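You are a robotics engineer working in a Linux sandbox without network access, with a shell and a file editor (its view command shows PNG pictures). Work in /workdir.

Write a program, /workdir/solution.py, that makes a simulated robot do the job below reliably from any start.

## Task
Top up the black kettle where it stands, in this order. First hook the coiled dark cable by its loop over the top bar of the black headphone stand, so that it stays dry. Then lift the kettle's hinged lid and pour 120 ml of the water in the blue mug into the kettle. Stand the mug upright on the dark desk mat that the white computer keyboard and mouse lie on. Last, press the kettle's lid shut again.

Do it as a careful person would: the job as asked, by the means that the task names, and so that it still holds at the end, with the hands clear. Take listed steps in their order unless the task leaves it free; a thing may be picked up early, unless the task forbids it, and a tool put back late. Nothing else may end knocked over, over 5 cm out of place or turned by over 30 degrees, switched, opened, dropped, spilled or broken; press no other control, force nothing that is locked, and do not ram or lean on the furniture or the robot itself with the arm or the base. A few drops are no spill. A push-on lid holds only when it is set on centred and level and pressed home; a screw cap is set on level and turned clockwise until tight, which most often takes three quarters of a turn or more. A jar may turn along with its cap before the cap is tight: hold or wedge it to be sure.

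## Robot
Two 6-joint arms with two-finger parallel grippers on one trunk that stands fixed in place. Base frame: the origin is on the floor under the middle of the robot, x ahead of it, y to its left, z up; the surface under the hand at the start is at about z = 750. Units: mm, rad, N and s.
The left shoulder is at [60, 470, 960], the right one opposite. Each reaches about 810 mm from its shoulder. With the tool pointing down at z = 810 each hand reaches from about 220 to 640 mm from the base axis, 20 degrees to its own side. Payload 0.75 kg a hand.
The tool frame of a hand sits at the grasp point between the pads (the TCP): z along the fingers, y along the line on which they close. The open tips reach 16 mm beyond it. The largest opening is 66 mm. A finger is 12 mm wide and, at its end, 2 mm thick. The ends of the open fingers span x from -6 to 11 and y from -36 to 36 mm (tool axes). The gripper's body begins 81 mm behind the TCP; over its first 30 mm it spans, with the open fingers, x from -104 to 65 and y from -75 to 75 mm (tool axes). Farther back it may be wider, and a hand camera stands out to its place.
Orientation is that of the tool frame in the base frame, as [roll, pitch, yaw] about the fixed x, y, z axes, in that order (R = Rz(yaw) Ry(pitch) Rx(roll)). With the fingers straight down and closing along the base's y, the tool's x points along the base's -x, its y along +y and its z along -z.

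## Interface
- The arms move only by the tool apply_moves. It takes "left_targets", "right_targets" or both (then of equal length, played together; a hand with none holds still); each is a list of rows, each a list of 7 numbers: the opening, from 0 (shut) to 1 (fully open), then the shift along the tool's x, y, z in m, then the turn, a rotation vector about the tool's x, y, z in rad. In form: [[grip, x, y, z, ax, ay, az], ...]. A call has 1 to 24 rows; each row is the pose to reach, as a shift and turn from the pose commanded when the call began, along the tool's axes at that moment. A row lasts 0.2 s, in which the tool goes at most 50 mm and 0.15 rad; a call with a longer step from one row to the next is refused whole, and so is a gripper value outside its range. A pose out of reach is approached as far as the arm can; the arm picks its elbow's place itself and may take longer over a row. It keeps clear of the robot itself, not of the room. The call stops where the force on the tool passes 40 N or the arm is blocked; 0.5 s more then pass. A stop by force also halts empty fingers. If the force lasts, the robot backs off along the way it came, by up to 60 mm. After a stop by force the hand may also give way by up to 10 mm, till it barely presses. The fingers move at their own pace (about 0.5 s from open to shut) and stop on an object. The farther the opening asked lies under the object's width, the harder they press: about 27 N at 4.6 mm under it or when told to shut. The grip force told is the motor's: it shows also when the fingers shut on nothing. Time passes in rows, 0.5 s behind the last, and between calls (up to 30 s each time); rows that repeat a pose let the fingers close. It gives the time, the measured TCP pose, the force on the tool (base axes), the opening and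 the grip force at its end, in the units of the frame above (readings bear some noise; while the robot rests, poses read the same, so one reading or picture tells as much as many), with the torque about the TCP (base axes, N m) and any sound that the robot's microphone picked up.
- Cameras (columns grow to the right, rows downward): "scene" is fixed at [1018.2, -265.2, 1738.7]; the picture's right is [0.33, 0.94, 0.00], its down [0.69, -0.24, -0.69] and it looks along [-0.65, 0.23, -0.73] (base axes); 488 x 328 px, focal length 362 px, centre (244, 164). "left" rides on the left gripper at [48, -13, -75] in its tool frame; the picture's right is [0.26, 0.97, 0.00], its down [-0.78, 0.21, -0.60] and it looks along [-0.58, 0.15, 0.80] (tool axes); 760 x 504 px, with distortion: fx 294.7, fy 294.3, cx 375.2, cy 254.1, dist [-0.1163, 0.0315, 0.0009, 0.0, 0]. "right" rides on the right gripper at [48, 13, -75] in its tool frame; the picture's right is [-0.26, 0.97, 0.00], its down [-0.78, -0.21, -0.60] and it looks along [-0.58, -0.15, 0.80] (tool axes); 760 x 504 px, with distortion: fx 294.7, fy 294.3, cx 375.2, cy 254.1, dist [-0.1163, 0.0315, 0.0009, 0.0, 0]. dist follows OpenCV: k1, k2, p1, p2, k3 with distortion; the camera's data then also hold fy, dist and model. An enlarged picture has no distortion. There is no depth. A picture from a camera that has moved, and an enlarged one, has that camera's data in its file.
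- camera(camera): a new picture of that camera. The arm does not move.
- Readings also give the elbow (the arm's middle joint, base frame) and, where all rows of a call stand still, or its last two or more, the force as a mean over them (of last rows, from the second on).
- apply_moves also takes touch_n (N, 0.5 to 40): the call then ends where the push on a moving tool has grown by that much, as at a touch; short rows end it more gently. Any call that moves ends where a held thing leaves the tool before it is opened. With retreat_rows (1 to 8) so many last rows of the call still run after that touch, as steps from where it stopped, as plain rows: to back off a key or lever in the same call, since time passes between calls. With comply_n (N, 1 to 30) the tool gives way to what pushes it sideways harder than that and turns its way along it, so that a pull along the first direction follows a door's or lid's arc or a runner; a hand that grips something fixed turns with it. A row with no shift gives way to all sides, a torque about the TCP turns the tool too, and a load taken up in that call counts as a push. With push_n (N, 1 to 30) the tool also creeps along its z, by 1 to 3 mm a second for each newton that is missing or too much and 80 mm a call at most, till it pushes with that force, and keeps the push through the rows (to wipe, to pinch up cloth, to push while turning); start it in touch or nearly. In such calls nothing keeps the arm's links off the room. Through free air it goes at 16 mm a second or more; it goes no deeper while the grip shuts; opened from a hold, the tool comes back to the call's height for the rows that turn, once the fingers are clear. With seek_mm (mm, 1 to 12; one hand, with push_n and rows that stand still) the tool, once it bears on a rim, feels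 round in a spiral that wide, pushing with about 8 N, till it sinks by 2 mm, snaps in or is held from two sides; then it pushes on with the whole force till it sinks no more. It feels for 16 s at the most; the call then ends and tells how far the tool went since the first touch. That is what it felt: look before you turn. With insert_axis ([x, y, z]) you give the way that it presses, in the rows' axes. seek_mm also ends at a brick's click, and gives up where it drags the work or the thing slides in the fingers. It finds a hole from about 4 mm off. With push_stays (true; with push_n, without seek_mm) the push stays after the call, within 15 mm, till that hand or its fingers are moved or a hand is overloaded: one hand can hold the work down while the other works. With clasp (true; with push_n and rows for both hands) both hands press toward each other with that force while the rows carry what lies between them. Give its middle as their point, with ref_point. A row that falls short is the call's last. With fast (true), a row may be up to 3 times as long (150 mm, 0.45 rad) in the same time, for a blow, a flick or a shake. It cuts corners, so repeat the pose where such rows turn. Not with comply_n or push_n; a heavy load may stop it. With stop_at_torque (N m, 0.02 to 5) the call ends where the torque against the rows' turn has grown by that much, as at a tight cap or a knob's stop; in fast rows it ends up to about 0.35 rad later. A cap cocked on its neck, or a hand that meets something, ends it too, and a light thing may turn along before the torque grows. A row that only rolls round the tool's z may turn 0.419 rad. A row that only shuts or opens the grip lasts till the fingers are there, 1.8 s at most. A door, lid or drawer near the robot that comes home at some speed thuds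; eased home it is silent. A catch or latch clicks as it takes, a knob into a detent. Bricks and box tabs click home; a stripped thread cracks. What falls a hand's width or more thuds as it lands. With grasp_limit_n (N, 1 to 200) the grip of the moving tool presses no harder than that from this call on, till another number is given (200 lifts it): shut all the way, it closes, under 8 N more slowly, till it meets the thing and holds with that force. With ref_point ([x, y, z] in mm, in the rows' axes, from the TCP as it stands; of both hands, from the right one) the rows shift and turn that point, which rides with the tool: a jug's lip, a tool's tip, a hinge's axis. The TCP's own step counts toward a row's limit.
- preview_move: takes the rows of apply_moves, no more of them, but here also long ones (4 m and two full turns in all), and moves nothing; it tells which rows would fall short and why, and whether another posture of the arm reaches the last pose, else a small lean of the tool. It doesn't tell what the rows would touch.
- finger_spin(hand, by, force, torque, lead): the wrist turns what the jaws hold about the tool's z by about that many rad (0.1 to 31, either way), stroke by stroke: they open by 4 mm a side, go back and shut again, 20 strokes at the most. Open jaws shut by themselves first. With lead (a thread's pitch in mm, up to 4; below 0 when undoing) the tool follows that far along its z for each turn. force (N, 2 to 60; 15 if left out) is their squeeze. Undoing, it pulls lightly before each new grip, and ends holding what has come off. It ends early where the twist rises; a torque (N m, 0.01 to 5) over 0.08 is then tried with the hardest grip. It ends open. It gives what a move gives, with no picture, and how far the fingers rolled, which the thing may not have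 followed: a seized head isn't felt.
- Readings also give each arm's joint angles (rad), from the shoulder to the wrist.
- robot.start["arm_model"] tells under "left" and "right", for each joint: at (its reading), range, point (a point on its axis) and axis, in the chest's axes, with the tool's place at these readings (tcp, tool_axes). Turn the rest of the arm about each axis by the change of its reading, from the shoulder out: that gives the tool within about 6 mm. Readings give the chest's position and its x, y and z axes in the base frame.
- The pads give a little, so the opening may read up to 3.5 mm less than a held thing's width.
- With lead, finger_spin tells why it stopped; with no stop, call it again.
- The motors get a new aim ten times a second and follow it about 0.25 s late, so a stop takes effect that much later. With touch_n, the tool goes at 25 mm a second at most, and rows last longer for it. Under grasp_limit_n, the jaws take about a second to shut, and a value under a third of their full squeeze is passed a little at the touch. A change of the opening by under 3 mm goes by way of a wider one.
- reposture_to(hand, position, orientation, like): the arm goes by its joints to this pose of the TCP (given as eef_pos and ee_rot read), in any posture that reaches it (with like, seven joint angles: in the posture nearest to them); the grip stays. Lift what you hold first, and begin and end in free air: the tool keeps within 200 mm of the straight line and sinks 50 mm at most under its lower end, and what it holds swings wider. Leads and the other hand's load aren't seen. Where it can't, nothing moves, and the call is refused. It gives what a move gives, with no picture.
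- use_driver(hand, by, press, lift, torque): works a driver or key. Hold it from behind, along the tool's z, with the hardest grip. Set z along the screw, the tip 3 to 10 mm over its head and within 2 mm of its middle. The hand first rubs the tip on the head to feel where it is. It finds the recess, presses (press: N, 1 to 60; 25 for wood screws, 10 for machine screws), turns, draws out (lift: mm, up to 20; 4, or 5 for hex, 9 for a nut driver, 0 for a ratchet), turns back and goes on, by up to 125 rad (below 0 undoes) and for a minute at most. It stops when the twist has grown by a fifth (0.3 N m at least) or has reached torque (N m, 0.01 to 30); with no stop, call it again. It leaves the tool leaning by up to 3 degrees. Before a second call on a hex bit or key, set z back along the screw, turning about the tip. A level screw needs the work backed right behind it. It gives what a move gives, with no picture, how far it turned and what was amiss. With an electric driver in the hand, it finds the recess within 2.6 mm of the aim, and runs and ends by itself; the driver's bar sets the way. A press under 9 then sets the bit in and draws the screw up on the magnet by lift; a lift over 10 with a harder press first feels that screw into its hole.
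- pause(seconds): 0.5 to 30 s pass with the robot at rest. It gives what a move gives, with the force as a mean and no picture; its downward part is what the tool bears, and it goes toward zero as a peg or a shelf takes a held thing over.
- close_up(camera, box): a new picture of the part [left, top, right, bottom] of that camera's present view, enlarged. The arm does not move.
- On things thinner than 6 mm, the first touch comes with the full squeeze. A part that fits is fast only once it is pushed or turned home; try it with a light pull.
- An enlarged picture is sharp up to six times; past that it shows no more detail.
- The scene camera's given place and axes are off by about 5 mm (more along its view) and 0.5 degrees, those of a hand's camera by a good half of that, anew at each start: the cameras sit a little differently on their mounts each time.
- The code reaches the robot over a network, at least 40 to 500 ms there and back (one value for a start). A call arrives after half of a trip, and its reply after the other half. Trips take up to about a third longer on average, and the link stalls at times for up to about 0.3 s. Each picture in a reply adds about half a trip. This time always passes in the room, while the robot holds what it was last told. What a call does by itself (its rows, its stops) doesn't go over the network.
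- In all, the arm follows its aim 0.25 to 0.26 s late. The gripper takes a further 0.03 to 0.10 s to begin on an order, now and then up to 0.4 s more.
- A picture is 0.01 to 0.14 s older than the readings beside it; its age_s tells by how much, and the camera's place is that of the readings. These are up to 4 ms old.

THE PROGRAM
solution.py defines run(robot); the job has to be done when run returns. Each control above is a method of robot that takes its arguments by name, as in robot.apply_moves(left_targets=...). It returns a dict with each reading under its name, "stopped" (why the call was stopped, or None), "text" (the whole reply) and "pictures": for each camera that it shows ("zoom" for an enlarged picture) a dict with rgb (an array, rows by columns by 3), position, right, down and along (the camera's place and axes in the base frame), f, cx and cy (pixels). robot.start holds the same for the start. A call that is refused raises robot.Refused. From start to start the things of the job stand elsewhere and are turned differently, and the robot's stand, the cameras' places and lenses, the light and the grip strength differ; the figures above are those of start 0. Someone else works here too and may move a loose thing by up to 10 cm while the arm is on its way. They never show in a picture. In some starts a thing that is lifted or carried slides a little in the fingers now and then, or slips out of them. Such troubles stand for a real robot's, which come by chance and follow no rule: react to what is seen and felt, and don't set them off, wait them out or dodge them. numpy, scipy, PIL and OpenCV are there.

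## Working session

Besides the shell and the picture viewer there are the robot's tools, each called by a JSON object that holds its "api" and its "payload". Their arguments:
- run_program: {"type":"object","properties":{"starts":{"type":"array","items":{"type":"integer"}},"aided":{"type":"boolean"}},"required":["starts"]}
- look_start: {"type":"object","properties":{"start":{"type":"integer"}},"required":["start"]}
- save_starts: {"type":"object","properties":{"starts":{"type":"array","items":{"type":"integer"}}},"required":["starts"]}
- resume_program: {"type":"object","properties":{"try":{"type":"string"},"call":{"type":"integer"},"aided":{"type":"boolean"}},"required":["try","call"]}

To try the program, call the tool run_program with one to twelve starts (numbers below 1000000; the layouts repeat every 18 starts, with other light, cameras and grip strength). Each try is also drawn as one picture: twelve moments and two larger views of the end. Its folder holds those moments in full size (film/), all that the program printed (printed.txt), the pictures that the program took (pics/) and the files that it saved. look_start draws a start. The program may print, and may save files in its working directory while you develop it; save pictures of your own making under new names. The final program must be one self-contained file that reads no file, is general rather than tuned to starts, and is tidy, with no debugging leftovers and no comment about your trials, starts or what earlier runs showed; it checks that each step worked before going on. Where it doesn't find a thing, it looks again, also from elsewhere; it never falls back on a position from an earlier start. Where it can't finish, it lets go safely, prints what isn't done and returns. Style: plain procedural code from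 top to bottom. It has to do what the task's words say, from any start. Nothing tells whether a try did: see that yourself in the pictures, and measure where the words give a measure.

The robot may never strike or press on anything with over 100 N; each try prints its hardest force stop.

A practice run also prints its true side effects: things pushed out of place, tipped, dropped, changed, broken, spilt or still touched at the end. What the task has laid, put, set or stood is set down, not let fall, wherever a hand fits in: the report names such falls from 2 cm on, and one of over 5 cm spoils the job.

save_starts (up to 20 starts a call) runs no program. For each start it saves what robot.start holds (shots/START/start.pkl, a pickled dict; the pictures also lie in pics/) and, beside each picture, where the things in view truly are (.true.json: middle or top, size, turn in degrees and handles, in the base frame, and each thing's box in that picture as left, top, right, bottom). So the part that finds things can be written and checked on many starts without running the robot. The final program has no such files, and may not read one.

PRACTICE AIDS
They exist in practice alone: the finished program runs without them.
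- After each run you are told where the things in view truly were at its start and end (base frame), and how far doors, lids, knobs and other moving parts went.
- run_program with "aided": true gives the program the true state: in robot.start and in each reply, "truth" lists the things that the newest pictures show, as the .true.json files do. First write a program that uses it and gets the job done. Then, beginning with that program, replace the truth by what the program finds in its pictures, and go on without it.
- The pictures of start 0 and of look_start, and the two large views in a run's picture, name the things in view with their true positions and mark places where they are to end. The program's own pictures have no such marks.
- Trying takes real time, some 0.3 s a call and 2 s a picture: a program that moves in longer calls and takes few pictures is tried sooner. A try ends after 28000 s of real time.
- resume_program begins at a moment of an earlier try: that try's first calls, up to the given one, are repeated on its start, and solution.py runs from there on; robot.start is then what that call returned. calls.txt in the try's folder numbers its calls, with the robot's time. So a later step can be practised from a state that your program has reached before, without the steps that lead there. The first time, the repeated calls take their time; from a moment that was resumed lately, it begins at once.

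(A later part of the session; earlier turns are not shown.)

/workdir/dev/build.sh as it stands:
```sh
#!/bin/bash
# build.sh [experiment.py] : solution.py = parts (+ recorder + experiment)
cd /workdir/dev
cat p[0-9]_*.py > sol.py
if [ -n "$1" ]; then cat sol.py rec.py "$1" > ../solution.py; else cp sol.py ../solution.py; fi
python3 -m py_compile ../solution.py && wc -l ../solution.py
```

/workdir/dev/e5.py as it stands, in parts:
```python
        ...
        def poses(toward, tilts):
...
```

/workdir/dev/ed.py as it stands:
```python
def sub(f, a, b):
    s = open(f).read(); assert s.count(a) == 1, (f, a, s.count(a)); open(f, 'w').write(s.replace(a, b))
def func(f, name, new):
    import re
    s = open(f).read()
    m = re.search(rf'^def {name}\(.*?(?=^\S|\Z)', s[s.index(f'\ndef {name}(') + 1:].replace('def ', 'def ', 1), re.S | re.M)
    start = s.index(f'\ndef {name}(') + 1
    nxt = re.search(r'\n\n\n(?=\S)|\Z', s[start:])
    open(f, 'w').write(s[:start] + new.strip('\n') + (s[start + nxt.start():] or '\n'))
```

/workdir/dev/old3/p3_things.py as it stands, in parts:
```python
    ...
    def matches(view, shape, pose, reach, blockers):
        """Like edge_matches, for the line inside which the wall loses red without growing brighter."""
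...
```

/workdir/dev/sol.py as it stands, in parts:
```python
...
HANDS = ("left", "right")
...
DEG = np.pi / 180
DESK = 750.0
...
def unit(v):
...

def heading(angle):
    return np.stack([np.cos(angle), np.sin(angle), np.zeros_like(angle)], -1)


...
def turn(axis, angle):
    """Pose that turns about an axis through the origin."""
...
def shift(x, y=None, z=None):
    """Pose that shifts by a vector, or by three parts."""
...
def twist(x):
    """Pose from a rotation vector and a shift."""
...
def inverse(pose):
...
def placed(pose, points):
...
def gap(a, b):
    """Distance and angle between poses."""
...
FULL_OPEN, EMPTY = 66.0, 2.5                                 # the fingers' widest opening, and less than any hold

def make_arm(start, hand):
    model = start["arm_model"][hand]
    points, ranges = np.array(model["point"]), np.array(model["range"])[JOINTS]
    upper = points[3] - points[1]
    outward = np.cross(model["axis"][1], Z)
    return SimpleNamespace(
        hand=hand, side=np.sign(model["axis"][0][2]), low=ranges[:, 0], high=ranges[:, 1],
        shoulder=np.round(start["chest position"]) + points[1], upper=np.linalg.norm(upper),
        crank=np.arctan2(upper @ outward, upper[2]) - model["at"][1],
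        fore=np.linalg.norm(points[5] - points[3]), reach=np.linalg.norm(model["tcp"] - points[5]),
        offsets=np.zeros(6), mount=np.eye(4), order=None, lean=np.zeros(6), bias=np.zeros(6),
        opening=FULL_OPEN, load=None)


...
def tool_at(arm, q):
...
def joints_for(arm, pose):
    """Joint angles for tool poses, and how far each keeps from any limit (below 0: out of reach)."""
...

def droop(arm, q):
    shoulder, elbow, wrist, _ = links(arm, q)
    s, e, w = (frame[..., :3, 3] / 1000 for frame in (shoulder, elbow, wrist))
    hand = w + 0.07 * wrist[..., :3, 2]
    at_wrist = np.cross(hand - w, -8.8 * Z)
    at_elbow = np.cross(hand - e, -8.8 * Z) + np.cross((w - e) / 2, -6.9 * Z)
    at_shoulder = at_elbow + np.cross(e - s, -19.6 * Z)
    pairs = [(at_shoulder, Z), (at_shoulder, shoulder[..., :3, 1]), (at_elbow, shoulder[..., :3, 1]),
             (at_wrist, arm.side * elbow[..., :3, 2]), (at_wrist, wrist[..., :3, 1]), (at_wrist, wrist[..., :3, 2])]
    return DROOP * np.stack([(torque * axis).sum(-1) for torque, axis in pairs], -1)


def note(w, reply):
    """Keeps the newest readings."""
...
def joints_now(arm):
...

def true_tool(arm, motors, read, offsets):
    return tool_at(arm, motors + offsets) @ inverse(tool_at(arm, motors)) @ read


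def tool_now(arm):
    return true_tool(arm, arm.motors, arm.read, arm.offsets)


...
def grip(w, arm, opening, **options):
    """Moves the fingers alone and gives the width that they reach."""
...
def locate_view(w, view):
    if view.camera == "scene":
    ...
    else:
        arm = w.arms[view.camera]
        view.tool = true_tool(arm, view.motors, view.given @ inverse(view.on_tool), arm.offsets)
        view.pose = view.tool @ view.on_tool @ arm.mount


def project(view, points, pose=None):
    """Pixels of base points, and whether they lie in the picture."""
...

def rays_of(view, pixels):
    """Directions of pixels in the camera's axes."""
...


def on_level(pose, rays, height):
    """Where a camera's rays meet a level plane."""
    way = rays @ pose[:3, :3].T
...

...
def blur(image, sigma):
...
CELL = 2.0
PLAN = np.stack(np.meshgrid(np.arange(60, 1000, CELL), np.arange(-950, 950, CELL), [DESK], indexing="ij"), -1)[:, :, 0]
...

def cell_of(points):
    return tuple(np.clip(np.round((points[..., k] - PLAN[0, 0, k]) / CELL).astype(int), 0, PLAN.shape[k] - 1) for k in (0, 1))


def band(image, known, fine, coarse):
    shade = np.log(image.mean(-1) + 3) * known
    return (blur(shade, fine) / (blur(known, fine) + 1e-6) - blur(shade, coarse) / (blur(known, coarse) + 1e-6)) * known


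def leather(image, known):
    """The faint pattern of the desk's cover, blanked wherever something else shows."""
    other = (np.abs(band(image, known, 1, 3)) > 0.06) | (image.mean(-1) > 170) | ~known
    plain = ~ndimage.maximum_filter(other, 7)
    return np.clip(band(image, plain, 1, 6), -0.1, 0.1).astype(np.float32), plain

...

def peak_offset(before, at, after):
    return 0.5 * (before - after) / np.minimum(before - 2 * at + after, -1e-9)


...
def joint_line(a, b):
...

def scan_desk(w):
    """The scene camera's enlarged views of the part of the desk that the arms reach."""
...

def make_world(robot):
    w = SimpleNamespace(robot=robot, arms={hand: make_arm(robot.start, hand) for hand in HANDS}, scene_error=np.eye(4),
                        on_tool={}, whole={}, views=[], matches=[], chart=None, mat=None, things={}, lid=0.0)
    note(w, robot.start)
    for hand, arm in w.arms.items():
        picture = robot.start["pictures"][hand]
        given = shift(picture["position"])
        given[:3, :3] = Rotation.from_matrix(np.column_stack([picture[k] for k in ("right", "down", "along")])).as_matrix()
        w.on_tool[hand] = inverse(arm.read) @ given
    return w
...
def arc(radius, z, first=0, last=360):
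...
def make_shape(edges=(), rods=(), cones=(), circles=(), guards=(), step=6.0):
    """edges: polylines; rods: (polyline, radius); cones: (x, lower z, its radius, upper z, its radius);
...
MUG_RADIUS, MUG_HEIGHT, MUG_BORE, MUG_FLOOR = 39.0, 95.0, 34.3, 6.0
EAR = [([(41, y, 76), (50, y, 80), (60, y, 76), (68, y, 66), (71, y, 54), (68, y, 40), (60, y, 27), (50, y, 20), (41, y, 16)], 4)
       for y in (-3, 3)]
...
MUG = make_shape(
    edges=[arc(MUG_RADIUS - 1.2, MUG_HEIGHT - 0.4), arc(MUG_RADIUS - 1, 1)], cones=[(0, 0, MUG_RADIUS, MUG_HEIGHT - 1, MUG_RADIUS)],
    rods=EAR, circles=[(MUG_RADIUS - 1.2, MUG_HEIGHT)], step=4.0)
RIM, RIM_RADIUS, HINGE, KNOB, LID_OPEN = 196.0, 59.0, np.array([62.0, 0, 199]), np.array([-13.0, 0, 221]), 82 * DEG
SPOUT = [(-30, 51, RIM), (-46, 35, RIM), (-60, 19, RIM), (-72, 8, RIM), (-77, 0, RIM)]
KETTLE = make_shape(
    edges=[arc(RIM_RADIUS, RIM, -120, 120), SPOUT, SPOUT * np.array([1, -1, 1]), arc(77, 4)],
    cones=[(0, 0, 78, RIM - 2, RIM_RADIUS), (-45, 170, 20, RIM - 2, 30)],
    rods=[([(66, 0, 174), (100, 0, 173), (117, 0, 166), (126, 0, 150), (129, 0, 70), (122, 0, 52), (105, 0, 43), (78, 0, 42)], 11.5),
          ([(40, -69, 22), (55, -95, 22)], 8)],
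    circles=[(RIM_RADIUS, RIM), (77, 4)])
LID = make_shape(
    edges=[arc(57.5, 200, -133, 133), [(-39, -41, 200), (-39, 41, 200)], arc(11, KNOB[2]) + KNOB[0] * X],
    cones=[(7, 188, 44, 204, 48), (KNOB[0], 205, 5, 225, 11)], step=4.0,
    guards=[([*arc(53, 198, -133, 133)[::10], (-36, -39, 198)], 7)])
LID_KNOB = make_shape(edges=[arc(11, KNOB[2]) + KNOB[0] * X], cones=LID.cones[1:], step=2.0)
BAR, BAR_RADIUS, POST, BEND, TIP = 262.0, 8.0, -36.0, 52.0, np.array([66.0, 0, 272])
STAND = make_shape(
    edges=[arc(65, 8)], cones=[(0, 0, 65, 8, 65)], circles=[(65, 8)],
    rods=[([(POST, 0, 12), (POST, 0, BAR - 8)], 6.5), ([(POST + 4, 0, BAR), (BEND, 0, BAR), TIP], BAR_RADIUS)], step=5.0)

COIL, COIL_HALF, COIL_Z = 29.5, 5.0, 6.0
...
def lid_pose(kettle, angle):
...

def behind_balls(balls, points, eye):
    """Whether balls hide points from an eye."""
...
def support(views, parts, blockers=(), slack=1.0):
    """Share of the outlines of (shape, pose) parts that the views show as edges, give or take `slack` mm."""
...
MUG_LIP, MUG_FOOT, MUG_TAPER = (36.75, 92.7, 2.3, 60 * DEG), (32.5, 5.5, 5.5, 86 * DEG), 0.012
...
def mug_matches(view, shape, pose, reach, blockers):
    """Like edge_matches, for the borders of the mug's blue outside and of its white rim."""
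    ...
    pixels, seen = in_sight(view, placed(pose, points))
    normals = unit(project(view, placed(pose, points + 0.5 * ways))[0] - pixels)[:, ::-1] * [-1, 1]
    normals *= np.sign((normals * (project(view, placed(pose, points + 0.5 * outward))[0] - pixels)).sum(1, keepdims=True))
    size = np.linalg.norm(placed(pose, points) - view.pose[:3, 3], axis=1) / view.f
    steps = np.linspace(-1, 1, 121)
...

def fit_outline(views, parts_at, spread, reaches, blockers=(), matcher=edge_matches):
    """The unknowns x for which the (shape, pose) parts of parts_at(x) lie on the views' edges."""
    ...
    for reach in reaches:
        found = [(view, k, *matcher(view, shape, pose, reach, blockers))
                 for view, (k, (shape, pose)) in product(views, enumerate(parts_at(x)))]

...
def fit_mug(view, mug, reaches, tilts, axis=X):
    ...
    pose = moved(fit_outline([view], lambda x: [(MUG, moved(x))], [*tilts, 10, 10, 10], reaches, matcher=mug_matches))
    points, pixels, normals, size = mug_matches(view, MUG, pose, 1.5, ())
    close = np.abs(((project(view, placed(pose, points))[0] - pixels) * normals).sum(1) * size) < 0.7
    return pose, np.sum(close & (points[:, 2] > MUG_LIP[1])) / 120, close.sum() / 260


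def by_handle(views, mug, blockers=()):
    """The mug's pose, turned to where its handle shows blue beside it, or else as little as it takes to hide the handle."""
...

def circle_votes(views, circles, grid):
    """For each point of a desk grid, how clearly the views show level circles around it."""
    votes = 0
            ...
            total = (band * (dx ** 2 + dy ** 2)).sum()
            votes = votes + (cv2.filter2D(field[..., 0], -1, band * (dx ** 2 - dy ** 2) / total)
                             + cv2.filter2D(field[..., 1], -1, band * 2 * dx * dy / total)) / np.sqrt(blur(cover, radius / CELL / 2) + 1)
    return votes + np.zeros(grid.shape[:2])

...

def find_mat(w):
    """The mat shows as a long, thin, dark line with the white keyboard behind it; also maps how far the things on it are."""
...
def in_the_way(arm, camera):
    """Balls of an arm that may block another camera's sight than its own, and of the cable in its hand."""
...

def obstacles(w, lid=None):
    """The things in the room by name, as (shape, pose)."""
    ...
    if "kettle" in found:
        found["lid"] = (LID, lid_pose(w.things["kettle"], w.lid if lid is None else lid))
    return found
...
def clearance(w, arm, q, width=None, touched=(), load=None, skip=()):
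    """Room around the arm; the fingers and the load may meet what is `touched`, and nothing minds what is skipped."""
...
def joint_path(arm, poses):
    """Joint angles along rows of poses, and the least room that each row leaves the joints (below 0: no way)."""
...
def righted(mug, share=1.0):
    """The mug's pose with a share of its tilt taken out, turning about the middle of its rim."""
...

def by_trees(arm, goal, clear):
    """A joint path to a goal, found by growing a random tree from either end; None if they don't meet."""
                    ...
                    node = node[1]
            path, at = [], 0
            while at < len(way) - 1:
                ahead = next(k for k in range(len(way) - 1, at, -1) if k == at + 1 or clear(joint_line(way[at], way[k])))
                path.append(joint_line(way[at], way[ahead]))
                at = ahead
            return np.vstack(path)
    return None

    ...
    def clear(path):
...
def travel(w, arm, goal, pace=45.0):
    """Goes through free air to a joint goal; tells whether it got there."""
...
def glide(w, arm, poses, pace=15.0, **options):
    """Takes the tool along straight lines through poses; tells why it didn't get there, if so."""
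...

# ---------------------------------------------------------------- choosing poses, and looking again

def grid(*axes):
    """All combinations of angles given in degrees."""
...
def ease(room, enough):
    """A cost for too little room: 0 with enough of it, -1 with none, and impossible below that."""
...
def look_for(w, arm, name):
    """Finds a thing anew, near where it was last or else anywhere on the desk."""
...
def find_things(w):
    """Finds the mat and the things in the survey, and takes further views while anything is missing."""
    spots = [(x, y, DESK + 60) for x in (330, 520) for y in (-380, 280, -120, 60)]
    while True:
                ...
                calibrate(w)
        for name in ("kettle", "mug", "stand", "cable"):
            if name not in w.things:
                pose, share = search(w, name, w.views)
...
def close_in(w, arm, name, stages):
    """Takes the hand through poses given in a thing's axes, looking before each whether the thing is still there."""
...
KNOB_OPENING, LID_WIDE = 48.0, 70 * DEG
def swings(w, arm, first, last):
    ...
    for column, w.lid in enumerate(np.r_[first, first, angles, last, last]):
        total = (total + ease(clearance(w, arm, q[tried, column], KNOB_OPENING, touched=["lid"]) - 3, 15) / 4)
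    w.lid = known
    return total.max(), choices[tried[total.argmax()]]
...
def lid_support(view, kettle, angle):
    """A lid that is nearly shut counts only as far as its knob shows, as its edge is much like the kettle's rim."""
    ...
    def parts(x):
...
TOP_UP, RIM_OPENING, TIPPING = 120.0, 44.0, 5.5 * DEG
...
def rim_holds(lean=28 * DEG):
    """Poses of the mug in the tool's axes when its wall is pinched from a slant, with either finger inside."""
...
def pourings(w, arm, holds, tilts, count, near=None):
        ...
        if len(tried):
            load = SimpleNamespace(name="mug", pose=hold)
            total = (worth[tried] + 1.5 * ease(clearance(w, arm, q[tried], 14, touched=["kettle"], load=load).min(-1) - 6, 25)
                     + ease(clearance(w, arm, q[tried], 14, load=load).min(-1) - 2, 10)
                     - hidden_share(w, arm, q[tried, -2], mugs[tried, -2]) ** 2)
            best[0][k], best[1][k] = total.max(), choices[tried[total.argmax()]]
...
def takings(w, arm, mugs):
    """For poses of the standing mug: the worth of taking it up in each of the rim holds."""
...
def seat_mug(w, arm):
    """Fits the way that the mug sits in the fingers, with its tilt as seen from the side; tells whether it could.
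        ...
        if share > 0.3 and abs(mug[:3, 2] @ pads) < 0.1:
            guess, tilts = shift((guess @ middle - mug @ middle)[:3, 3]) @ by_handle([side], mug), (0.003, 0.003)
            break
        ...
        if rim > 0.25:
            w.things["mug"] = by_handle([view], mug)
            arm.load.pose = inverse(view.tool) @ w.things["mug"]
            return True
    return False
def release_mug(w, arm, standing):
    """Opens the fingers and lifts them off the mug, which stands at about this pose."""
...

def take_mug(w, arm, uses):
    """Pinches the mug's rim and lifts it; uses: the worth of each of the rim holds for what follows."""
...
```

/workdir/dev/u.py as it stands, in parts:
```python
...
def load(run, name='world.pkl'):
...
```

```bash
cd /workdir/dev; rm -rf old5; mkdir old5; cp p[0-9]_*.py old5/; cat > x.py <<'E'
from ed import *
sub('p8_mug.py', "@ by_handle([side], mug), (0.003, 0.003)", "@ mug, (0.003, 0.003)")
sub('p8_mug.py', """            w.things["mug"] = by_handle([view], mug)
            arm.load.pose = inverse(view.tool) @ w.things["mug"]
""", """            w.things["mug"], arm.load.pose = mug, inverse(view.tool) @ mug
""")
E
python3 x.py; ./build.sh; awk 'length > 120 {print FILENAME": "FNR": "length}' p[0-9]_*.py | wc -l; awk 'length > 120 {print FILENAME":"FNR": "$0}' p[0-9]_*.py; python3 -m pyflakes sol.py 2>&1 | head; python3 - <<'E'
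import re
s=open('sol.py').read()
names=set(re.findall(r'^def (\w+)',s,re.M))|set(n for l in re.findall(r'^([A-Z_, ]+) =',s,re.M) for n in l.replace(' ','').split(','))
for n in sorted(names):
    c=len(re.findall(r'\b'+n+r'\b',s))
    if c<2: print('unused',n)
E
```

```text
2000 ../solution.py
57
p1_arm.py:234:         goals = np.column_stack([np.interp((call + progress) * length[-1] / calls, length, column) for column in path.T])
p2_calib.py:106:     return tuple(np.clip(np.round((points[..., k] - PLAN[0, 0, k]) / CELL).astype(int), 0, PLAN.shape[k] - 1) for k in (0, 1))
p2_calib.py:125:     usable = (ndimage.uniform_filter(plain * 1.0, 2 * half) > 0.7) & (ndimage.uniform_filter(chart[1] * 1.0, 2 * half) > 0.3)
p2_calib.py:183:     spread = np.r_[[0.008] * 3, 4, 4, 7, np.tile(np.r_[np.array([0.5, 0.6, 0.6, 2.5, 2, 3]) * DEG, [0.005] * 3, 2.5, 2.5, 4], 2)]
p2_calib.py:227: # Right hand's place (x, y, z), the desk point that it aims at (x, y) and its roll in degrees; the left is its mirror image.
p2_calib.py:229:           ((440, -340, 1110), (360, -260), -90), ((400, -520, 1110), (400, -350), 80), ((290, -400, 1110), (480, -400), 0)]
p2_calib.py:230: SURVEY_MORE = [((420, -250, 1100), (420, -100), 60), ((350, -250, 1100), (300, -50), -40), ((450, -380, 1100), (480, -200), 120)]
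p2_calib.py:279:         given[:3, :3] = Rotation.from_matrix(np.column_stack([picture[k] for k in ("right", "down", "along")])).as_matrix()
p3_things.py:27:             tubes.append(np.column_stack([at, way, np.interp(at[:, 2], (z0, z1), (r0, r1)), np.full(len(at), (r1 - r0) / (z1 - z0))]))
p3_things.py:34:         rods=[(np.array(a, float), np.array(b, float), r) for line, r in (*rods, *guards) for a, b in zip(line, line[1:])])
p3_things.py:38: EAR = [([(41, y, 76), (50, y, 80), (60, y, 76), (68, y, 66), (71, y, 54), (68, y, 40), (60, y, 27), (50, y, 20), (41, y, 16)], 4)
p3_things.py:42:     edges=[arc(MUG_RADIUS - 1.2, MUG_HEIGHT - 0.4), arc(MUG_RADIUS - 1, 1)], cones=[(0, 0, MUG_RADIUS, MUG_HEIGHT - 1, MUG_RADIUS)],
p3_things.py:50:     rods=[([(66, 0, 174), (100, 0, 173), (117, 0, 166), (126, 0, 150), (129, 0, 70), (122, 0, 52), (105, 0, 43), (78, 0, 42)], 11.5),
p3_things.py:62:     rods=[([(POST, 0, 12), (POST, 0, BAR - 8)], 6.5), ([(POST + 4, 0, BAR), (BEND, 0, BAR), TIP], BAR_RADIUS)], step=5.0)
p3_things.py:66:     edges=[[(53, y, 6), (85, y, 5)] for y in (17.5, 6.5, -8.5, -15.5)] + [[(86, 7, 5), (86, 17, 5)], [(86, -9, 5), (86, -15, 5)]],
p3_things.py:100: # A finger as two convex solids: faces (a, b, c, d) with a x + b y + c z + d < 0 inside, and y counted outward from its pad.
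p3_things.py:101: FINGER_SOLIDS = np.array([[[0, -1, -0.075, 1.2], [0, 1, 0.39, -8.2], [0, 0, 1, -16], [-1, 0, 0.33, -10.3], [1, 0.38, 0.33, -13], [0, 0, -1, -49]],
p3_things.py:102:                           [[0, -1, -0.075, 1.2], [0, 1, 0, -26], [0, 0, 1, 45], [-1, 0, 0, -30], [1, 0, 0, -24], [0, 0, -1, -72]]])
p3_things.py:221: # The mug's rounded lip and foot: the ring's radius and height, the rounding's radius and the angle up to which it is blue.
p3_things.py:226:     """The mug's outline for an eye, in its own axes: points, directions, ways across, and where blue lies behind and white ahead."""
p3_things.py:235:         edges.append(np.column_stack([ring * out + height * Z + rounding * normal, np.cross(Z, out), across, side >= 0, side <= 0])[shown])
p3_things.py:237:         for side in heading(np.arctan2(eye[1], eye[0]) + np.array([-1, 1]) * np.arccos(MUG_RADIUS / np.hypot(*eye[:2]))):
p3_things.py:238:             edges.append([(*(MUG_RADIUS - MUG_TAPER * (MUG_LIP[1] - z)) * side[:2], z, *Z, *side, 1, 0) for z in range(8, 90, 2)])
p3_things.py:245:         view.cache["colours"] = np.dstack([colour[..., 2] - colour[..., 0], 0.5 * colour[..., 0]]) / (blur(colour.mean(-1), 12) + 12)[..., None]
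p3_things.py:254:     normals *= np.sign((normals * (project(view, placed(pose, points + 0.5 * outward))[0] - pixels)).sum(1, keepdims=True))
p3_things.py:259:     fall = (blue * (behind - ahead)[..., 0] * (behind[..., 0] > 0.03) + white * (ahead - behind)[..., 1] * (ahead[..., 0] < 0.15))
p3_things.py:274:             return np.concatenate([((project(view, placed(parts[k][1], points))[0] - pixels) * normals).sum(1) * size / 2
p3_things.py:300:         return mug @ shift(0, 0, 85) @ twist(np.r_[x[0] * around + x[1] * np.cross(Z, around), x[2:]]) @ shift(0, 0, -85)
p3_things.py:309:     """The mug's pose, turned to where its handle shows blue beside it, or else as little as it takes to hide the handle."""
p3_things.py:342:                              + cv2.filter2D(field[..., 1], -1, band * 2 * dx * dy / total)) / np.sqrt(blur(cover, radius / CELL / 2) + 1)
p3_things.py:369:         spots = sorted(spots[:12], key=lambda spot: -max(len(mug_matches(view, MUG, shift(spot), 5, ())[0]) for view in views))
p3_things.py:383:     """The mat shows as a long, thin, dark line with the white keyboard behind it; also maps how far the things on it are."""
p3_things.py:404:     white = (blur(shade, 1.5) > 2 * np.median(shade[(np.abs(inside) < 100) & (np.abs(PLAN[..., 1]) < 500)])) & (inside > 0)
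p3_things.py:412:     """Height of the line below which the water takes red from the mug's inside wall; None unless one line stands out."""
p4_plan.py:117:     """Joint paths on which the held mug turns and tilts smoothly, bowed this way or that; the short and upright ones first."""
p4_plan.py:168:                 ahead = next(k for k in range(len(way) - 1, at, -1) if k == at + 1 or clear(joint_line(way[at], way[k])))
p4_plan.py:203:     dense = np.vstack([between(a, b, int(max(np.multiply(gap(a, b), (0.2, 30)))) + 2)[1:] for a, b in zip(poses, poses[1:])])
p5_look.py:48:     worth = ease(room, 15 * DEG) + ease(clearance(w, arm, q) - 15, 25) - 0.15 * np.abs(q - joints_now(arm)).max(-1) - blocked
p5_look.py:70:     """Whether a thing is still about where it was: the hand's view fits it anew, or else the scene camera vouches for it."""
p5_look.py:81:     """Whether the scene camera or the hand's, which goes round till it sees it, finds a thing near where it was last."""
p5_look.py:120:         missing = [name for name in ("kettle", "mug", "stand", "cable") if name not in w.things] + ["mat"] * (w.mat is None)
p7_lid.py:7:     """The best way to take the knob from one angle of the lid to another: its worth and (around, tilt, tilt at the end)."""
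p7_lid.py:31:     return lid_pose(kettle, angles) @ shift(KNOB) @ turn(Z, choices[..., :1]) @ turn(Y, np.pi + tilt) @ shift(-1.5, 0, -3)
p7_lid.py:46:     whole, knob = (support([view], [(shape, lid_pose(kettle, angle))], [(KETTLE, kettle)], 2) for shape in (LID, LID_KNOB))
p7_lid.py:57:     angle = max(np.arange(0, 86, 2) * DEG, key=lambda a: lid_support(view, body, a) + 0.15 * np.exp(-((a - w.lid) / 0.3) ** 2))
p7_lid.py:77:         if 15 < grip(w, arm, 0, grasp_limit_n=10) < 29 and not glide(w, arm, w.things["kettle"] @ poses[1:], 8, learn=False):
p8_mug.py:20:     nearer = np.interp(tilts - tilts[0], np.array([0, 8, 16]) * DEG, (40, 16, 2))[:, None] * unit((arm.shoulder - mouth) * [1, 1, 0])
p8_mug.py:32:     """For poses of the mug in the hand: the best worth of pouring from it, and the choice for that, perhaps near another.
p8_mug.py:47:             total = (worth[tried] + 1.5 * ease(clearance(w, arm, q[tried], 14, touched=["kettle"], load=load).min(-1) - 6, 25)
p8_mug.py:83:             total = worth[k, tried] + ease(clearance(w, arm, q[k, tried], RIM_OPENING, ["desk"], skip=["mug"]).min(-1) - 8, 25)
p8_mug.py:90:     q, room = joint_path(arm, shift(0, 0, np.array([0.0, 45, 95])) @ mugs[..., None, None, :, :] @ inverse(rim_holds())[:, None])
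p8_mug.py:162:     """Enlarged views of the held mug, as many as are asked for: the scene camera's and, if it is tilted, the free hand's."""
p8_mug.py:226:                 if seat_mug(w, arm) and not glide(w, arm, shift(0, 0, 40) @ righted(w.things["mug"]) @ inverse(arm.load.pose), 8):
p8_mug.py:242:         arrived = np.isfinite(worth) and travel(w, arm, joints_for(arm, shift(0, 0, 60) @ place @ inverse(planned))[0], 18)
p8_mug.py:299:     The second sweep makes up for how the mug has shifted during the first. Gives the share of the sweeps that were begun."""
p8_mug.py:319:     """Takes the mug with the arm that pours best, if need be from a better place; gives the arm and where it may leave the mug."""
p9_run.py:9:         if not travel(w, arm, joints_for(arm, shift(0, 0, 70) @ lying)[0], 30) or glide(w, arm, shift(0, 0, 2) @ lying, 8):
python3.13: No module named pyflakes
unused rays_of
```

```bash
cd /workdir/dev; cat > x.py <<'E'
from ed import *
f = 'p1_arm.py'
sub(f, """        goals = np.column_stack([np.interp((call + progress) * length[-1] / calls, length, column) for column in path.T])
""", """        marks = (call + progress) * length[-1] / calls
        goals = np.column_stack([np.interp(marks, length, column) for column in path.T])
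""")
sub(f, '''def make_arm(start, hand):
''', '''def make_arm(start, hand):
    """An arm's measures from the robot's model of it, and its state."""
''')
sub(f, '''def droop(arm, q):
''', '''def droop(arm, q):
    """How far the arm's own weight pulls each joint off its order."""
''')
sub(f, '''def true_tool(arm, motors, read, offsets):
    return tool_at(arm, motors + offsets) @ inverse(tool_at(arm, motors)) @ read
''', '''def true_tool(arm, motors, read):
    """A pose as the motors read it, put right by the joints' offsets."""
    return tool_at(arm, motors + arm.offsets) @ inverse(tool_at(arm, motors)) @ read
''')
sub(f, "true_tool(arm, arm.motors, arm.read, arm.offsets)", "true_tool(arm, arm.motors, arm.read)")
sub(f, '''def heading(angle):
''', '''def heading(angle):
    """The level direction at an angle from x."""
''')

f = 'p2_calib.py'
sub(f, "view.given @ inverse(view.on_tool), arm.offsets)", "view.given @ inverse(view.on_tool))")
func(f, 'take', '''
def given_pose(picture):
    pose = shift(picture["position"])
    pose[:3, :3] = Rotation.from_matrix(np.column_stack([picture[k] for k in ("right", "down", "along")])).as_matrix()
    return pose


def take(w, camera, box=None):
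    """A new view: the picture with its lens and the camera's true pose."""
    reply = w.robot.camera(camera=camera) if box is None else w.robot.close_up(camera=camera, box=box)
    picture = note(w, reply)["pictures"][camera if box is None else "zoom"]
    view = SimpleNamespace(camera=camera, rgb=picture["rgb"], given=given_pose(picture), f=picture["f"], cache={},
                           fy=picture.get("fy", picture["f"]), cx=picture["cx"] - 0.5, cy=picture["cy"] - 0.5,
                           dist=np.array(picture.get("dist", np.zeros(5))),
                           screen=np.vstack([in_the_way(arm, camera) for arm in w.arms.values()]))
    if camera != "scene":
        view.motors, view.width, view.on_tool = w.arms[camera].motors, w.arms[camera].width, w.on_tool[camera]
    locate_view(w, view)
    return view
''')
s = open(f).read(); a = s.index('def rays_of'); b = s.index('def on_level'); open(f, 'w').write(s[:a] + s[b:])
func(f, 'cell_of', '''
def cell_of(points):
    cells = np.round((points[..., :2] - PLAN[0, 0, :2]) / CELL).astype(int)
    return tuple(np.clip(cells[..., k], 0, PLAN.shape[k] - 1) for k in (0, 1))
''')
sub(f, '''def band(image, known, fine, coarse):
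    shade = np.log(image.mean(-1) + 3) * known
    return (blur(shade, fine) / (blur(known, fine) + 1e-6) - blur(shade, coarse) / (blur(known, coarse) + 1e-6)) * known
''', '''def detail(image, known, fine, coarse):
    """The shading of an image's known part between two degrees of blur."""
    shade = np.log(image.mean(-1) + 3) * known
    sharp, smooth = (blur(shade, sigma) / (blur(known, sigma) + 1e-6) for sigma in (fine, coarse))
    return (sharp - smooth) * known
''')
sub(f, "np.abs(band(image, known, 1, 3))", "np.abs(detail(image, known, 1, 3))")
sub(f, "np.clip(band(image, plain, 1, 6)", "np.clip(detail(image, plain, 1, 6)")
sub(f, """    usable = (ndimage.uniform_filter(plain * 1.0, 2 * half) > 0.7) & (ndimage.uniform_filter(chart[1] * 1.0, 2 * half) > 0.3)
""", """    in_view, on_chart = (ndimage.uniform_filter(mask * 1.0, 2 * half) for mask in (plain, chart[1]))
    usable = (in_view > 0.7) & (on_chart > 0.3)
""")
sub(f, """    spread = np.r_[[0.008] * 3, 4, 4, 7, np.tile(np.r_[np.array([0.5, 0.6, 0.6, 2.5, 2, 3]) * DEG, [0.005] * 3, 2.5, 2.5, 4], 2)]
""", """    joints, mount = np.array([0.5, 0.6, 0.6, 2.5, 2, 3]) * DEG, [0.005, 0.005, 0.005, 2.5, 2.5, 4]
    spread = np.r_[0.008, 0.008, 0.008, 4, 4, 7, joints, mount, joints, mount]
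""")
s = open(f).read(); a = s.index("# Right hand's place"); b = s.index('def scan_desk')
open(f, 'w').write(s[:a] + '''# The right hand's place, the desk point that it aims at and its roll in degrees; the left is its mirror image.
SURVEY = [((300, -200, 1110), (340, -200), 20), ((420, -200, 1110), (400, 0), 110),
          ((330, -120, 1110), (520, 0), -20), ((440, -340, 1110), (360, -260), -90),
          ((400, -520, 1110), (400, -350), 80), ((290, -400, 1110), (480, -400), 0)]
SURVEY_MORE = [((420, -250, 1100), (420, -100), 60), ((350, -250, 1100), (300, -50), -40),
               ((450, -380, 1100), (480, -200), 120)]


''' + s[b:])
func(f, 'make_world', '''
def make_world(robot):
    """All that is known of the robot and the room; it is passed around as w."""
    w = SimpleNamespace(robot=robot, arms={hand: make_arm(robot.start, hand) for hand in HANDS}, scene_error=np.eye(4),
                        whole={}, views=[], matches=[], chart=None, mat=None, things={}, lid=0.0)
    note(w, robot.start)
    w.on_tool = {hand: inverse(arm.read) @ given_pose(robot.start["pictures"][hand]) for hand, arm in w.arms.items()}
    return w
''')
sub(f, '''def peak_offset(before, at, after):
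''', '''def peak_offset(before, at, after):
    """Where the parabola through three values has its top."""
''')

f = 'p3_things.py'
sub(f, """            tubes.append(np.column_stack([at, way, np.interp(at[:, 2], (z0, z1), (r0, r1)), np.full(len(at), (r1 - r0) / (z1 - z0))]))
""", """            slope = np.full(len(at), (r1 - r0) / (z1 - z0))
            tubes.append(np.column_stack([at, way, r0 + slope * (at[:, 2] - z0), slope]))
""")
sub(f, """        rods=[(np.array(a, float), np.array(b, float), r) for line, r in (*rods, *guards) for a, b in zip(line, line[1:])])
""", """        rods=[(*np.array(ends, float), radius) for line, radius in (*rods, *guards) for ends in zip(line, line[1:])])
""")
sub(f, """EAR = [([(41, y, 76), (50, y, 80), (60, y, 76), (68, y, 66), (71, y, 54), (68, y, 40), (60, y, 27), (50, y, 20), (41, y, 16)], 4)
       for y in (-3, 3)]
""", """EAR = [(41, 76), (50, 80), (60, 76), (68, 66), (71, 54), (68, 40), (60, 27), (50, 20), (41, 16)]
""")
sub(f, """    edges=[arc(MUG_RADIUS - 1.2, MUG_HEIGHT - 0.4), arc(MUG_RADIUS - 1, 1)], cones=[(0, 0, MUG_RADIUS, MUG_HEIGHT - 1, MUG_RADIUS)],
    rods=EAR, circles=[(MUG_RADIUS - 1.2, MUG_HEIGHT)], step=4.0)
""", """    edges=[arc(MUG_RADIUS - 1.2, MUG_HEIGHT - 0.4), arc(MUG_RADIUS - 1, 1)],
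    cones=[(0, 0, MUG_RADIUS, MUG_HEIGHT - 1, MUG_RADIUS)],
    rods=[([(x, y, z) for x, z in EAR], 4) for y in (-3, 3)],
    circles=[(MUG_RADIUS - 1.2, MUG_HEIGHT)], step=4.0)
""")
sub(f, """    rods=[([(66, 0, 174), (100, 0, 173), (117, 0, 166), (126, 0, 150), (129, 0, 70), (122, 0, 52), (105, 0, 43), (78, 0, 42)], 11.5),
          ([(40, -69, 22), (55, -95, 22)], 8)],
""", """    rods=[([(x, 0, z) for x, z in BOW], 11.5), ([(40, -69, 22), (55, -95, 22)], 8)],
""")
sub(f, "KETTLE = make_shape(", "BOW = [(66, 174), (100, 173), (117, 166), (126, 150), (129, 70), (122, 52), (105, 43), (78, 42)]\nKETTLE = make_shape(")
sub(f, """    edges=[arc(65, 8)], cones=[(0, 0, 65, 8, 65)], circles=[(65, 8)],
    rods=[([(POST, 0, 12), (POST, 0, BAR - 8)], 6.5), ([(POST + 4, 0, BAR), (BEND, 0, BAR), TIP], BAR_RADIUS)], step=5.0)
""", """    edges=[arc(65, 8)], cones=[(0, 0, 65, 8, 65)], circles=[(65, 8)], step=5.0,
    rods=[([(POST, 0, 12), (POST, 0, BAR - 8)], 6.5), ([(POST + 4, 0, BAR), (BEND, 0, BAR), TIP], BAR_RADIUS)])
""")
sub(f, """    edges=[[(53, y, 6), (85, y, 5)] for y in (17.5, 6.5, -8.5, -15.5)] + [[(86, 7, 5), (86, 17, 5)], [(86, -9, 5), (86, -15, 5)]],
""", """    edges=[*([(53, y, 6), (85, y, 5)] for y in (17.5, 6.5, -8.5, -15.5)),
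           [(86, 7, 5), (86, 17, 5)], [(86, -9, 5), (86, -15, 5)]],
""")
s = open(f).read(); a = s.index("# A finger as two convex"); b = s.index('def behind_balls')
open(f, 'w').write(s[:a] + '''# A finger as two convex solids: faces (a, b, c, d) with a x + b y + c z + d < 0 inside; y counts outward from its pad.
FINGER_SOLIDS = np.array([
    [[0, -1, -0.075, 1.2], [0, 1, 0.39, -8.2], [0, 0, 1, -16], [-1, 0, 0.33, -10.3], [1, 0.38, 0.33, -13],
     [0, 0, -1, -49]],
    [[0, -1, -0.075, 1.2], [0, 1, 0, -26], [0, 0, 1, 45], [-1, 0, 0, -30], [1, 0, 0, -24], [0, 0, -1, -72]]])


''' + s[b:])
sub(f, "# The mug's rounded lip and foot: the ring's radius and height, the rounding's radius and the angle up to which it is blue.",
       "# The mug's rounded lip and foot: the ring's radius and height, the rounding's radius and the angle where blue ends.")
sub(f, '''    """The mug's outline for an eye, in its own axes: points, directions, ways across, and where blue lies behind and white ahead."""
''', '''    """The mug's outline for an eye, in its own axes.
    Gives points, directions, ways across, and whether blue lies behind them and white ahead."""
''')
sub(f, """        edges.append(np.column_stack([ring * out + height * Z + rounding * normal, np.cross(Z, out), across, side >= 0, side <= 0])[shown])
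    if np.hypot(*eye[:2]) > 1.2 * MUG_RADIUS:
        for side in heading(np.arctan2(eye[1], eye[0]) + np.array([-1, 1]) * np.arccos(MUG_RADIUS / np.hypot(*eye[:2]))):
            edges.append([(*(MUG_RADIUS - MUG_TAPER * (MUG_LIP[1] - z)) * side[:2], z, *Z, *side, 1, 0) for z in range(8, 90, 2)])
""", """        points = ring * out + height * Z + rounding * normal
        edges.append(np.column_stack([points, np.cross(Z, out), across, side >= 0, side <= 0])[shown])
    away = np.hypot(*eye[:2])
    if away > 1.2 * MUG_RADIUS:
        for side in heading(np.arctan2(eye[1], eye[0]) + np.array([-1, 1]) * np.arccos(MUG_RADIUS / away)):
            edges.append([(*(MUG_RADIUS - MUG_TAPER * (MUG_LIP[1] - z)) * side[:2], z, *Z, *side, 1, 0)
                          for z in range(8, 90, 2)])
""")
sub(f, """        view.cache["colours"] = np.dstack([colour[..., 2] - colour[..., 0], 0.5 * colour[..., 0]]) / (blur(colour.mean(-1), 12) + 12)[..., None]
""", """        light = blur(colour.mean(-1), 12)[..., None] + 12
        view.cache["colours"] = np.dstack([colour[..., 2] - colour[..., 0], 0.5 * colour[..., 0]]) / light
""")
sub(f, """    normals = unit(project(view, placed(pose, points + 0.5 * ways))[0] - pixels)[:, ::-1] * [-1, 1]
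    normals *= np.sign((normals * (project(view, placed(pose, points + 0.5 * outward))[0] - pixels)).sum(1, keepdims=True))
""", """    along, beyond = (project(view, placed(pose, points + 0.5 * way))[0] - pixels for way in (ways, outward))
    normals = unit(along)[:, ::-1] * [-1, 1]
    normals *= np.sign((normals * beyond).sum(1, keepdims=True))
""")
sub(f, """    fall = (blue * (behind - ahead)[..., 0] * (behind[..., 0] > 0.03) + white * (ahead - behind)[..., 1] * (ahead[..., 0] < 0.15))
""", """    fall = (blue * (behind - ahead)[..., 0] * (behind[..., 0] > 0.03)
            + white * (ahead - behind)[..., 1] * (ahead[..., 0] < 0.15))
""")
sub(f, '''def fit_outline(views''', '''def misfits(view, pose, points, pixels, normals, size):
    """How many mm matched points lie off their edges."""
    return ((project(view, placed(pose, points))[0] - pixels) * normals).sum(1) * size


def fit_outline(views''')
sub(f, """        found = [(view, k, *matcher(view, shape, pose, reach, blockers))
""", """        found = [(view, k, matcher(view, shape, pose, reach, blockers))
""")
sub(f, """            return np.concatenate([((project(view, placed(parts[k][1], points))[0] - pixels) * normals).sum(1) * size / 2
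                                   for view, k, points, pixels, normals, size in found])
""", """            return np.concatenate([misfits(view, parts[k][1], *matches) / 2 for view, k, matches in found])
""")
sub(f, """        return mug @ shift(0, 0, 85) @ twist(np.r_[x[0] * around + x[1] * np.cross(Z, around), x[2:]]) @ shift(0, 0, -85)
""", """        tilt = x[0] * around + x[1] * np.cross(Z, around)
        return mug @ shift(0, 0, 85) @ twist(np.r_[tilt, x[2:]]) @ shift(0, 0, -85)
""")
sub(f, """    points, pixels, normals, size = mug_matches(view, MUG, pose, 1.5, ())
    close = np.abs(((project(view, placed(pose, points))[0] - pixels) * normals).sum(1) * size) < 0.7
    return pose, np.sum(close & (points[:, 2] > MUG_LIP[1])) / 120, close.sum() / 260
""", """    matches = mug_matches(view, MUG, pose, 1.5, ())
    close = matches[0][np.abs(misfits(view, pose, *matches)) < 0.7]
    return pose, np.sum(close[:, 2] > MUG_LIP[1]) / 120, len(close) / 260
""")
sub(f, "turned to where its handle shows blue beside it, or else as little as it takes to hide the handle.", "turned to where its handle shows blue beside it, or else just so far that the handle is hidden.")
sub(f, """            votes = votes + (cv2.filter2D(field[..., 0], -1, band * (dx ** 2 - dy ** 2) / total)
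                             + cv2.filter2D(field[..., 1], -1, band * 2 * dx * dy / total)) / np.sqrt(blur(cover, radius / CELL / 2) + 1)
""", """            rings = (cv2.filter2D(field[..., 0], -1, band * (dx ** 2 - dy ** 2) / total)
                     + cv2.filter2D(field[..., 1], -1, band * 2 * dx * dy / total))
            votes = votes + rings / np.sqrt(blur(cover, radius / CELL / 2) + 1)
""")
sub(f, """        spots = sorted(spots[:12], key=lambda spot: -max(len(mug_matches(view, MUG, shift(spot), 5, ())[0]) for view in views))
""", """        blue = [max(len(mug_matches(view, MUG, shift(spot), 5, ())[0]) for view in views) for spot in spots[:12]]
        spots = spots[np.argsort(np.negative(blue), kind="stable")]
""")
sub(f, "The mat shows as a long, thin, dark line with the white keyboard behind it; also maps how far the things on it are.",
       "The mat's near edge, a long, thin, dark line with the white keyboard behind it, and a map of the room on it.")
sub(f, """    white = (blur(shade, 1.5) > 2 * np.median(shade[(np.abs(inside) < 100) & (np.abs(PLAN[..., 1]) < 500)])) & (inside > 0)
""", """    dark = np.median(shade[(np.abs(inside) < 100) & (np.abs(PLAN[..., 1]) < 500)])
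    white = (blur(shade, 1.5) > 2 * dark) & (inside > 0)
""")
sub(f, "Height of the line below which the water takes red from the mug's inside wall; None unless one line stands out.",
       "Height of the line below which the water takes red from the mug's inner wall; None unless it stands out.")
# the search's own grid must not shadow the function of that name
s = open(f).read(); a = s.index("def circle_votes"); b = s.index('def find_mat')
import re
open(f, 'w').write(s[:a] + re.sub(r'(?<!desk )\bgrid\b', 'area', s[a:b]).replace('a desk grid', 'an area of the desk') + s[b:])

f = 'p4_plan.py'
sub(f, "Joint paths on which the held mug turns and tilts smoothly, bowed this way or that; the short and upright ones first.",
       "Joint paths that turn and tilt the held mug smoothly, bowed this way or that; short and upright ones first.")
sub(f, """            path, at = [], 0
            while at < len(way) - 1:
                ahead = next(k for k in range(len(way) - 1, at, -1) if k == at + 1 or clear(joint_line(way[at], way[k])))
                path.append(joint_line(way[at], way[ahead]))
                at = ahead
            return np.vstack(path)
""", """            return straightened(way, clear)
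""")
sub(f, "def by_trees(", '''def straightened(way, clear):
    """A dense joint path through waypoints that leaves out those that it can."""
    path, at = [], 0
    while at < len(way) - 1:
        ahead = next(k for k in range(len(way) - 1, at, -1) if k == at + 1 or clear(joint_line(way[at], way[k])))
        path.append(joint_line(way[at], way[ahead]))
        at = ahead
    return np.vstack(path)


def by_trees(''')
sub(f, """    dense = np.vstack([between(a, b, int(max(np.multiply(gap(a, b), (0.2, 30)))) + 2)[1:] for a, b in zip(poses, poses[1:])])
    q, room = joints_for(arm, dense)
""", """    q, room = joints_for(arm, np.vstack([between(a, b)[1:] for a, b in zip(poses, poses[1:])]))
""")
func('p1_arm.py', 'between', '''
def between(a, b):
    """Close poses along the straight way from a to b."""
    far, turned = gap(a, b)
    s = np.linspace(0, 1, int(max(far / 5, 30 * turned)) + 2)
    spin = Rotation.from_matrix(a[:3, :3].T @ b[:3, :3]).as_rotvec()
    return shift(np.outer(s, b[:3, 3] - a[:3, 3])) @ a @ turn(unit(spin), s * np.linalg.norm(spin))
''')
sub(f, "def obstacles(w, lid=None):", "def obstacles(w):")
sub(f, "w.lid if lid is None else lid", "w.lid")

f = 'p5_look.py'
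sub(f, """    worth = ease(room, 15 * DEG) + ease(clearance(w, arm, q) - 15, 25) - 0.15 * np.abs(q - joints_now(arm)).max(-1) - blocked
""", """    worth = (ease(room, 15 * DEG) + ease(clearance(w, arm, q) - 15, 25)
             - 0.15 * np.abs(q - joints_now(arm)).max(-1) - blocked)
""")
sub(f, "Whether a thing is still about where it was: the hand's view fits it anew, or else the scene camera vouches for it.",
       "Whether a thing is still about where it was: the hand's view fits it anew, or the scene camera vouches for it.")
sub(f, "Whether the scene camera or the hand's, which goes round till it sees it, finds a thing near where it was last.",
       "Whether the scene camera or the hand's, which goes round till it sees it, finds a thing near its last place.")
sub(f, '''        for name in ("kettle", "mug", "stand", "cable"):
''', '''        for name in names:
''')
sub(f, '''[name for name in ("kettle", "mug", "stand", "cable") if name''', '''[name for name in names if name''')
sub(f, '''    spots = [(x, y, DESK + 60)''', '''    names = ("kettle", "mug", "stand", "cable")
    spots = [(x, y, DESK + 60)''')
sub(f, "# ---------------------------------------------------------------- choosing poses, and looking again\n",
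       "# ---------------------------------------------------------------- choosing poses, and looking again\n# Choices are weighed by their worth: 0 for a perfect one, less for a worse one, minus infinity for an impossible one.\n")

f = 'p7_lid.py'
sub(f, "The best way to take the knob from one angle of the lid to another: its worth and (around, tilt, tilt at the end).",
       "The best way to take the knob from one angle of the lid to another: its worth and (around, tilt, last tilt).")
sub(f, """    return lid_pose(kettle, angles) @ shift(KNOB) @ turn(Z, choices[..., :1]) @ turn(Y, np.pi + tilt) @ shift(-1.5, 0, -3)
""", """    knob = lid_pose(kettle, angles) @ shift(KNOB)
    return knob @ turn(Z, choices[..., :1]) @ turn(Y, np.pi + tilt) @ shift(-1.5, 0, -3)
""")
sub(f, """    whole, knob = (support([view], [(shape, lid_pose(kettle, angle))], [(KETTLE, kettle)], 2) for shape in (LID, LID_KNOB))
""", """    lid = lid_pose(kettle, angle)
    whole, knob = (support([view], [(shape, lid)], [(KETTLE, kettle)], 2) for shape in (LID, LID_KNOB))
""")
sub(f, """    angle = max(np.arange(0, 86, 2) * DEG, key=lambda a: lid_support(view, body, a) + 0.15 * np.exp(-((a - w.lid) / 0.3) ** 2))
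""", """    angle = max(np.arange(0, 86, 2) * DEG,
                key=lambda a: lid_support(view, body, a) + 0.15 * np.exp(-((a - w.lid) / 0.3) ** 2))
""")
sub(f, """        if 15 < grip(w, arm, 0, grasp_limit_n=10) < 29 and not glide(w, arm, w.things["kettle"] @ poses[1:], 8, learn=False):
""", """        gripped = 15 < grip(w, arm, 0, grasp_limit_n=10) < 29
        if gripped and not glide(w, arm, w.things["kettle"] @ poses[1:], 8, learn=False):
""")
sub(f, """        total = (total + ease(clearance(w, arm, q[tried, column], KNOB_OPENING, touched=["lid"]) - 3, 15) / 4)
""", """        total = total + ease(clearance(w, arm, q[tried, column], KNOB_OPENING, touched=["lid"]) - 3, 15) / 4
""")

f = 'p8_mug.py'
sub(f, """    nearer = np.interp(tilts - tilts[0], np.array([0, 8, 16]) * DEG, (40, 16, 2))[:, None] * unit((arm.shoulder - mouth) * [1, 1, 0])
    return (shift(mouth + nearer) @""", """    nearer = np.interp(tilts - tilts[0], np.array([0, 8, 16]) * DEG, (40, 16, 2))
    lips = mouth + np.outer(nearer, unit((arm.shoulder - mouth) * [1, 1, 0]))
    return (shift(lips) @""")
sub(f, "For poses of the mug in the hand: the best worth of pouring from it, and the choice for that, perhaps near another.",
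       "For poses of the mug in the hand: the best worth of pouring, and the choice for that, perhaps near another.")
sub(f, """            load = SimpleNamespace(name="mug", pose=hold)
            total = (worth[tried] + 1.5 * ease(clearance(w, arm, q[tried], 14, touched=["kettle"], load=load).min(-1) - 6, 25)
                     + ease(clearance(w, arm, q[tried], 14, load=load).min(-1) - 2, 10)
""", """            way, load = q[tried], SimpleNamespace(name="mug", pose=hold)
            total = (worth[tried] + ease(clearance(w, arm, way, 14, load=load).min(-1) - 2, 10)
                     + 1.5 * ease(clearance(w, arm, way, 14, touched=["kettle"], load=load).min(-1) - 6, 25)
""")
sub(f, """            total = worth[k, tried] + ease(clearance(w, arm, q[k, tried], RIM_OPENING, ["desk"], skip=["mug"]).min(-1) - 8, 25)
""", """            free = clearance(w, arm, q[k, tried], RIM_OPENING, touched=["desk"], skip=["mug"]).min(-1)
            total = worth[k, tried] + ease(free - 8, 25)
""")
sub(f, """    q, room = joint_path(arm, shift(0, 0, np.array([0.0, 45, 95])) @ mugs[..., None, None, :, :] @ inverse(rim_holds())[:, None])
""", """    grasps = mugs[..., None, None, :, :] @ inverse(rim_holds())[:, None]
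    q, room = joint_path(arm, shift(0, 0, np.array([0.0, 45, 95])) @ grasps)
""")
sub(f, "Enlarged views of the held mug, as many as are asked for: the scene camera's and, if it is tilted, the free hand's.",
       "Enlarged views of the held mug, taken as needed: the scene camera's and, if it is tilted, the free hand's.")
func(f, 'take_mug', '''
def lift_mug(w, arm):
    """Lifts the pinched mug a little, rights it and lifts it clear; tells whether it sits in the fingers then."""
    glide(w, arm, shift(0, 0, 18) @ tool_now(arm), 4)
    if not seat_mug(w, arm):
        return False
    upright = righted(w.things["mug"]) @ inverse(arm.load.pose)
    return not glide(w, arm, shift(0, 0, 40) @ upright, 8) and seat_mug(w, arm)


def take_mug(w, arm, uses):
    """Pinches the mug's rim and lifts it; uses: the worth of each of the rim holds for what follows."""
    for _ in range(5):
        worth = takings(w, arm, w.things["mug"]) + uses
        if not np.isfinite(worth.max()):
            return False
        arm.opening = RIM_OPENING
        if close_in(w, arm, "mug", shift(0, 0, np.array([95.0, 42, 0])) @ inverse(rim_holds()[worth.argmax()])):
            standing, hold = w.things["mug"], inverse(tool_now(arm)) @ w.things["mug"]
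            if 3.5 < grip(w, arm, 0) < 13:
                arm.load = SimpleNamespace(name="mug", pose=hold)
                if lift_mug(w, arm):
                    return True
                if arm.width > EMPTY:
                    glide(w, arm, standing @ inverse(arm.load.pose), 4, learn=False)
            release_mug(w, arm, standing)
        look_for(w, arm, "mug")
    raise RuntimeError("the mug can't be taken up")
''')
sub(f, """        arrived = np.isfinite(worth) and travel(w, arm, joints_for(arm, shift(0, 0, 60) @ place @ inverse(planned))[0], 18)
""", """        over = shift(0, 0, 60) @ place @ inverse(planned)
        arrived = np.isfinite(worth) and travel(w, arm, joints_for(arm, over)[0], 18)
""")
sub(f, """    The second sweep makes up for how the mug has shifted during the first. Gives the share of the sweeps that were begun.\"\"\"
""", """    The second sweep makes up for how the mug has shifted during the first.
    Gives the share of the sweeps that were begun.\"\"\"
""")
sub(f, """Takes the mug with the arm that pours best, if need be from a better place; gives the arm and where it may leave the mug.""",
       """Takes the mug with the arm that pours best, if need be from a better place.
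    Gives the arm and the places where it may leave the mug.""")
f = 'p9_run.py'
sub(f, """        if not travel(w, arm, joints_for(arm, shift(0, 0, 70) @ lying)[0], 30) or glide(w, arm, shift(0, 0, 2) @ lying, 8):
""", """        over = joints_for(arm, shift(0, 0, 70) @ lying)[0]
        if not travel(w, arm, over, 30) or glide(w, arm, shift(0, 0, 2) @ lying, 8):
""")
# two blank lines between the parts
import glob
for f in sorted(glob.glob('p[0-9]_*.py')):
    s = open(f).read().strip('\n') + '\n'
    open(f, 'w').write(s if f.startswith('p9') else s + '\n\n')
E
python3 x.py && ./build.sh; awk 'length > 120 {print FILENAME":"FNR": "$0}' p[0-9]_*.py; grep -n "between(\|obstacles(" sol.py; diff <(cat old5/p3_things.py) p3_things.py | grep -n "area"
```

```text
2052 ../solution.py
p3_things.py:326:     """The mug's pose, turned to where its handle shows blue beside it, or else just so far that the handle is hidden."""
76:def between(a, b):
1030:def obstacles(w):
1058:    for name, (shape, pose) in obstacles(w).items():
1191:    q, room = joints_for(arm, np.vstack([between(a, b)[1:] for a, b in zip(poses, poses[1:])]))
126:> def circle_votes(views, circles, area):
127:>     """For each point of an area of the desk, how clearly the views show level circles around it."""
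131:>             pixels, seen = project(view, area + z * Z)
140:>     return votes + np.zeros(area.shape[:2])
144:>     area = PLAN[60:320, 100:-100]
149:>         area = PLAN[max(i - cells, 0):i + cells, max(j - cells, 0):j + cells]
150:>     votes = circle_votes(views, SHAPES[name].circles, area)
155:>         peaks &= np.linalg.norm((area - near)[..., :2], axis=-1) < within
156:>     spots = area[peaks][np.argsort(-votes[peaks])]
```

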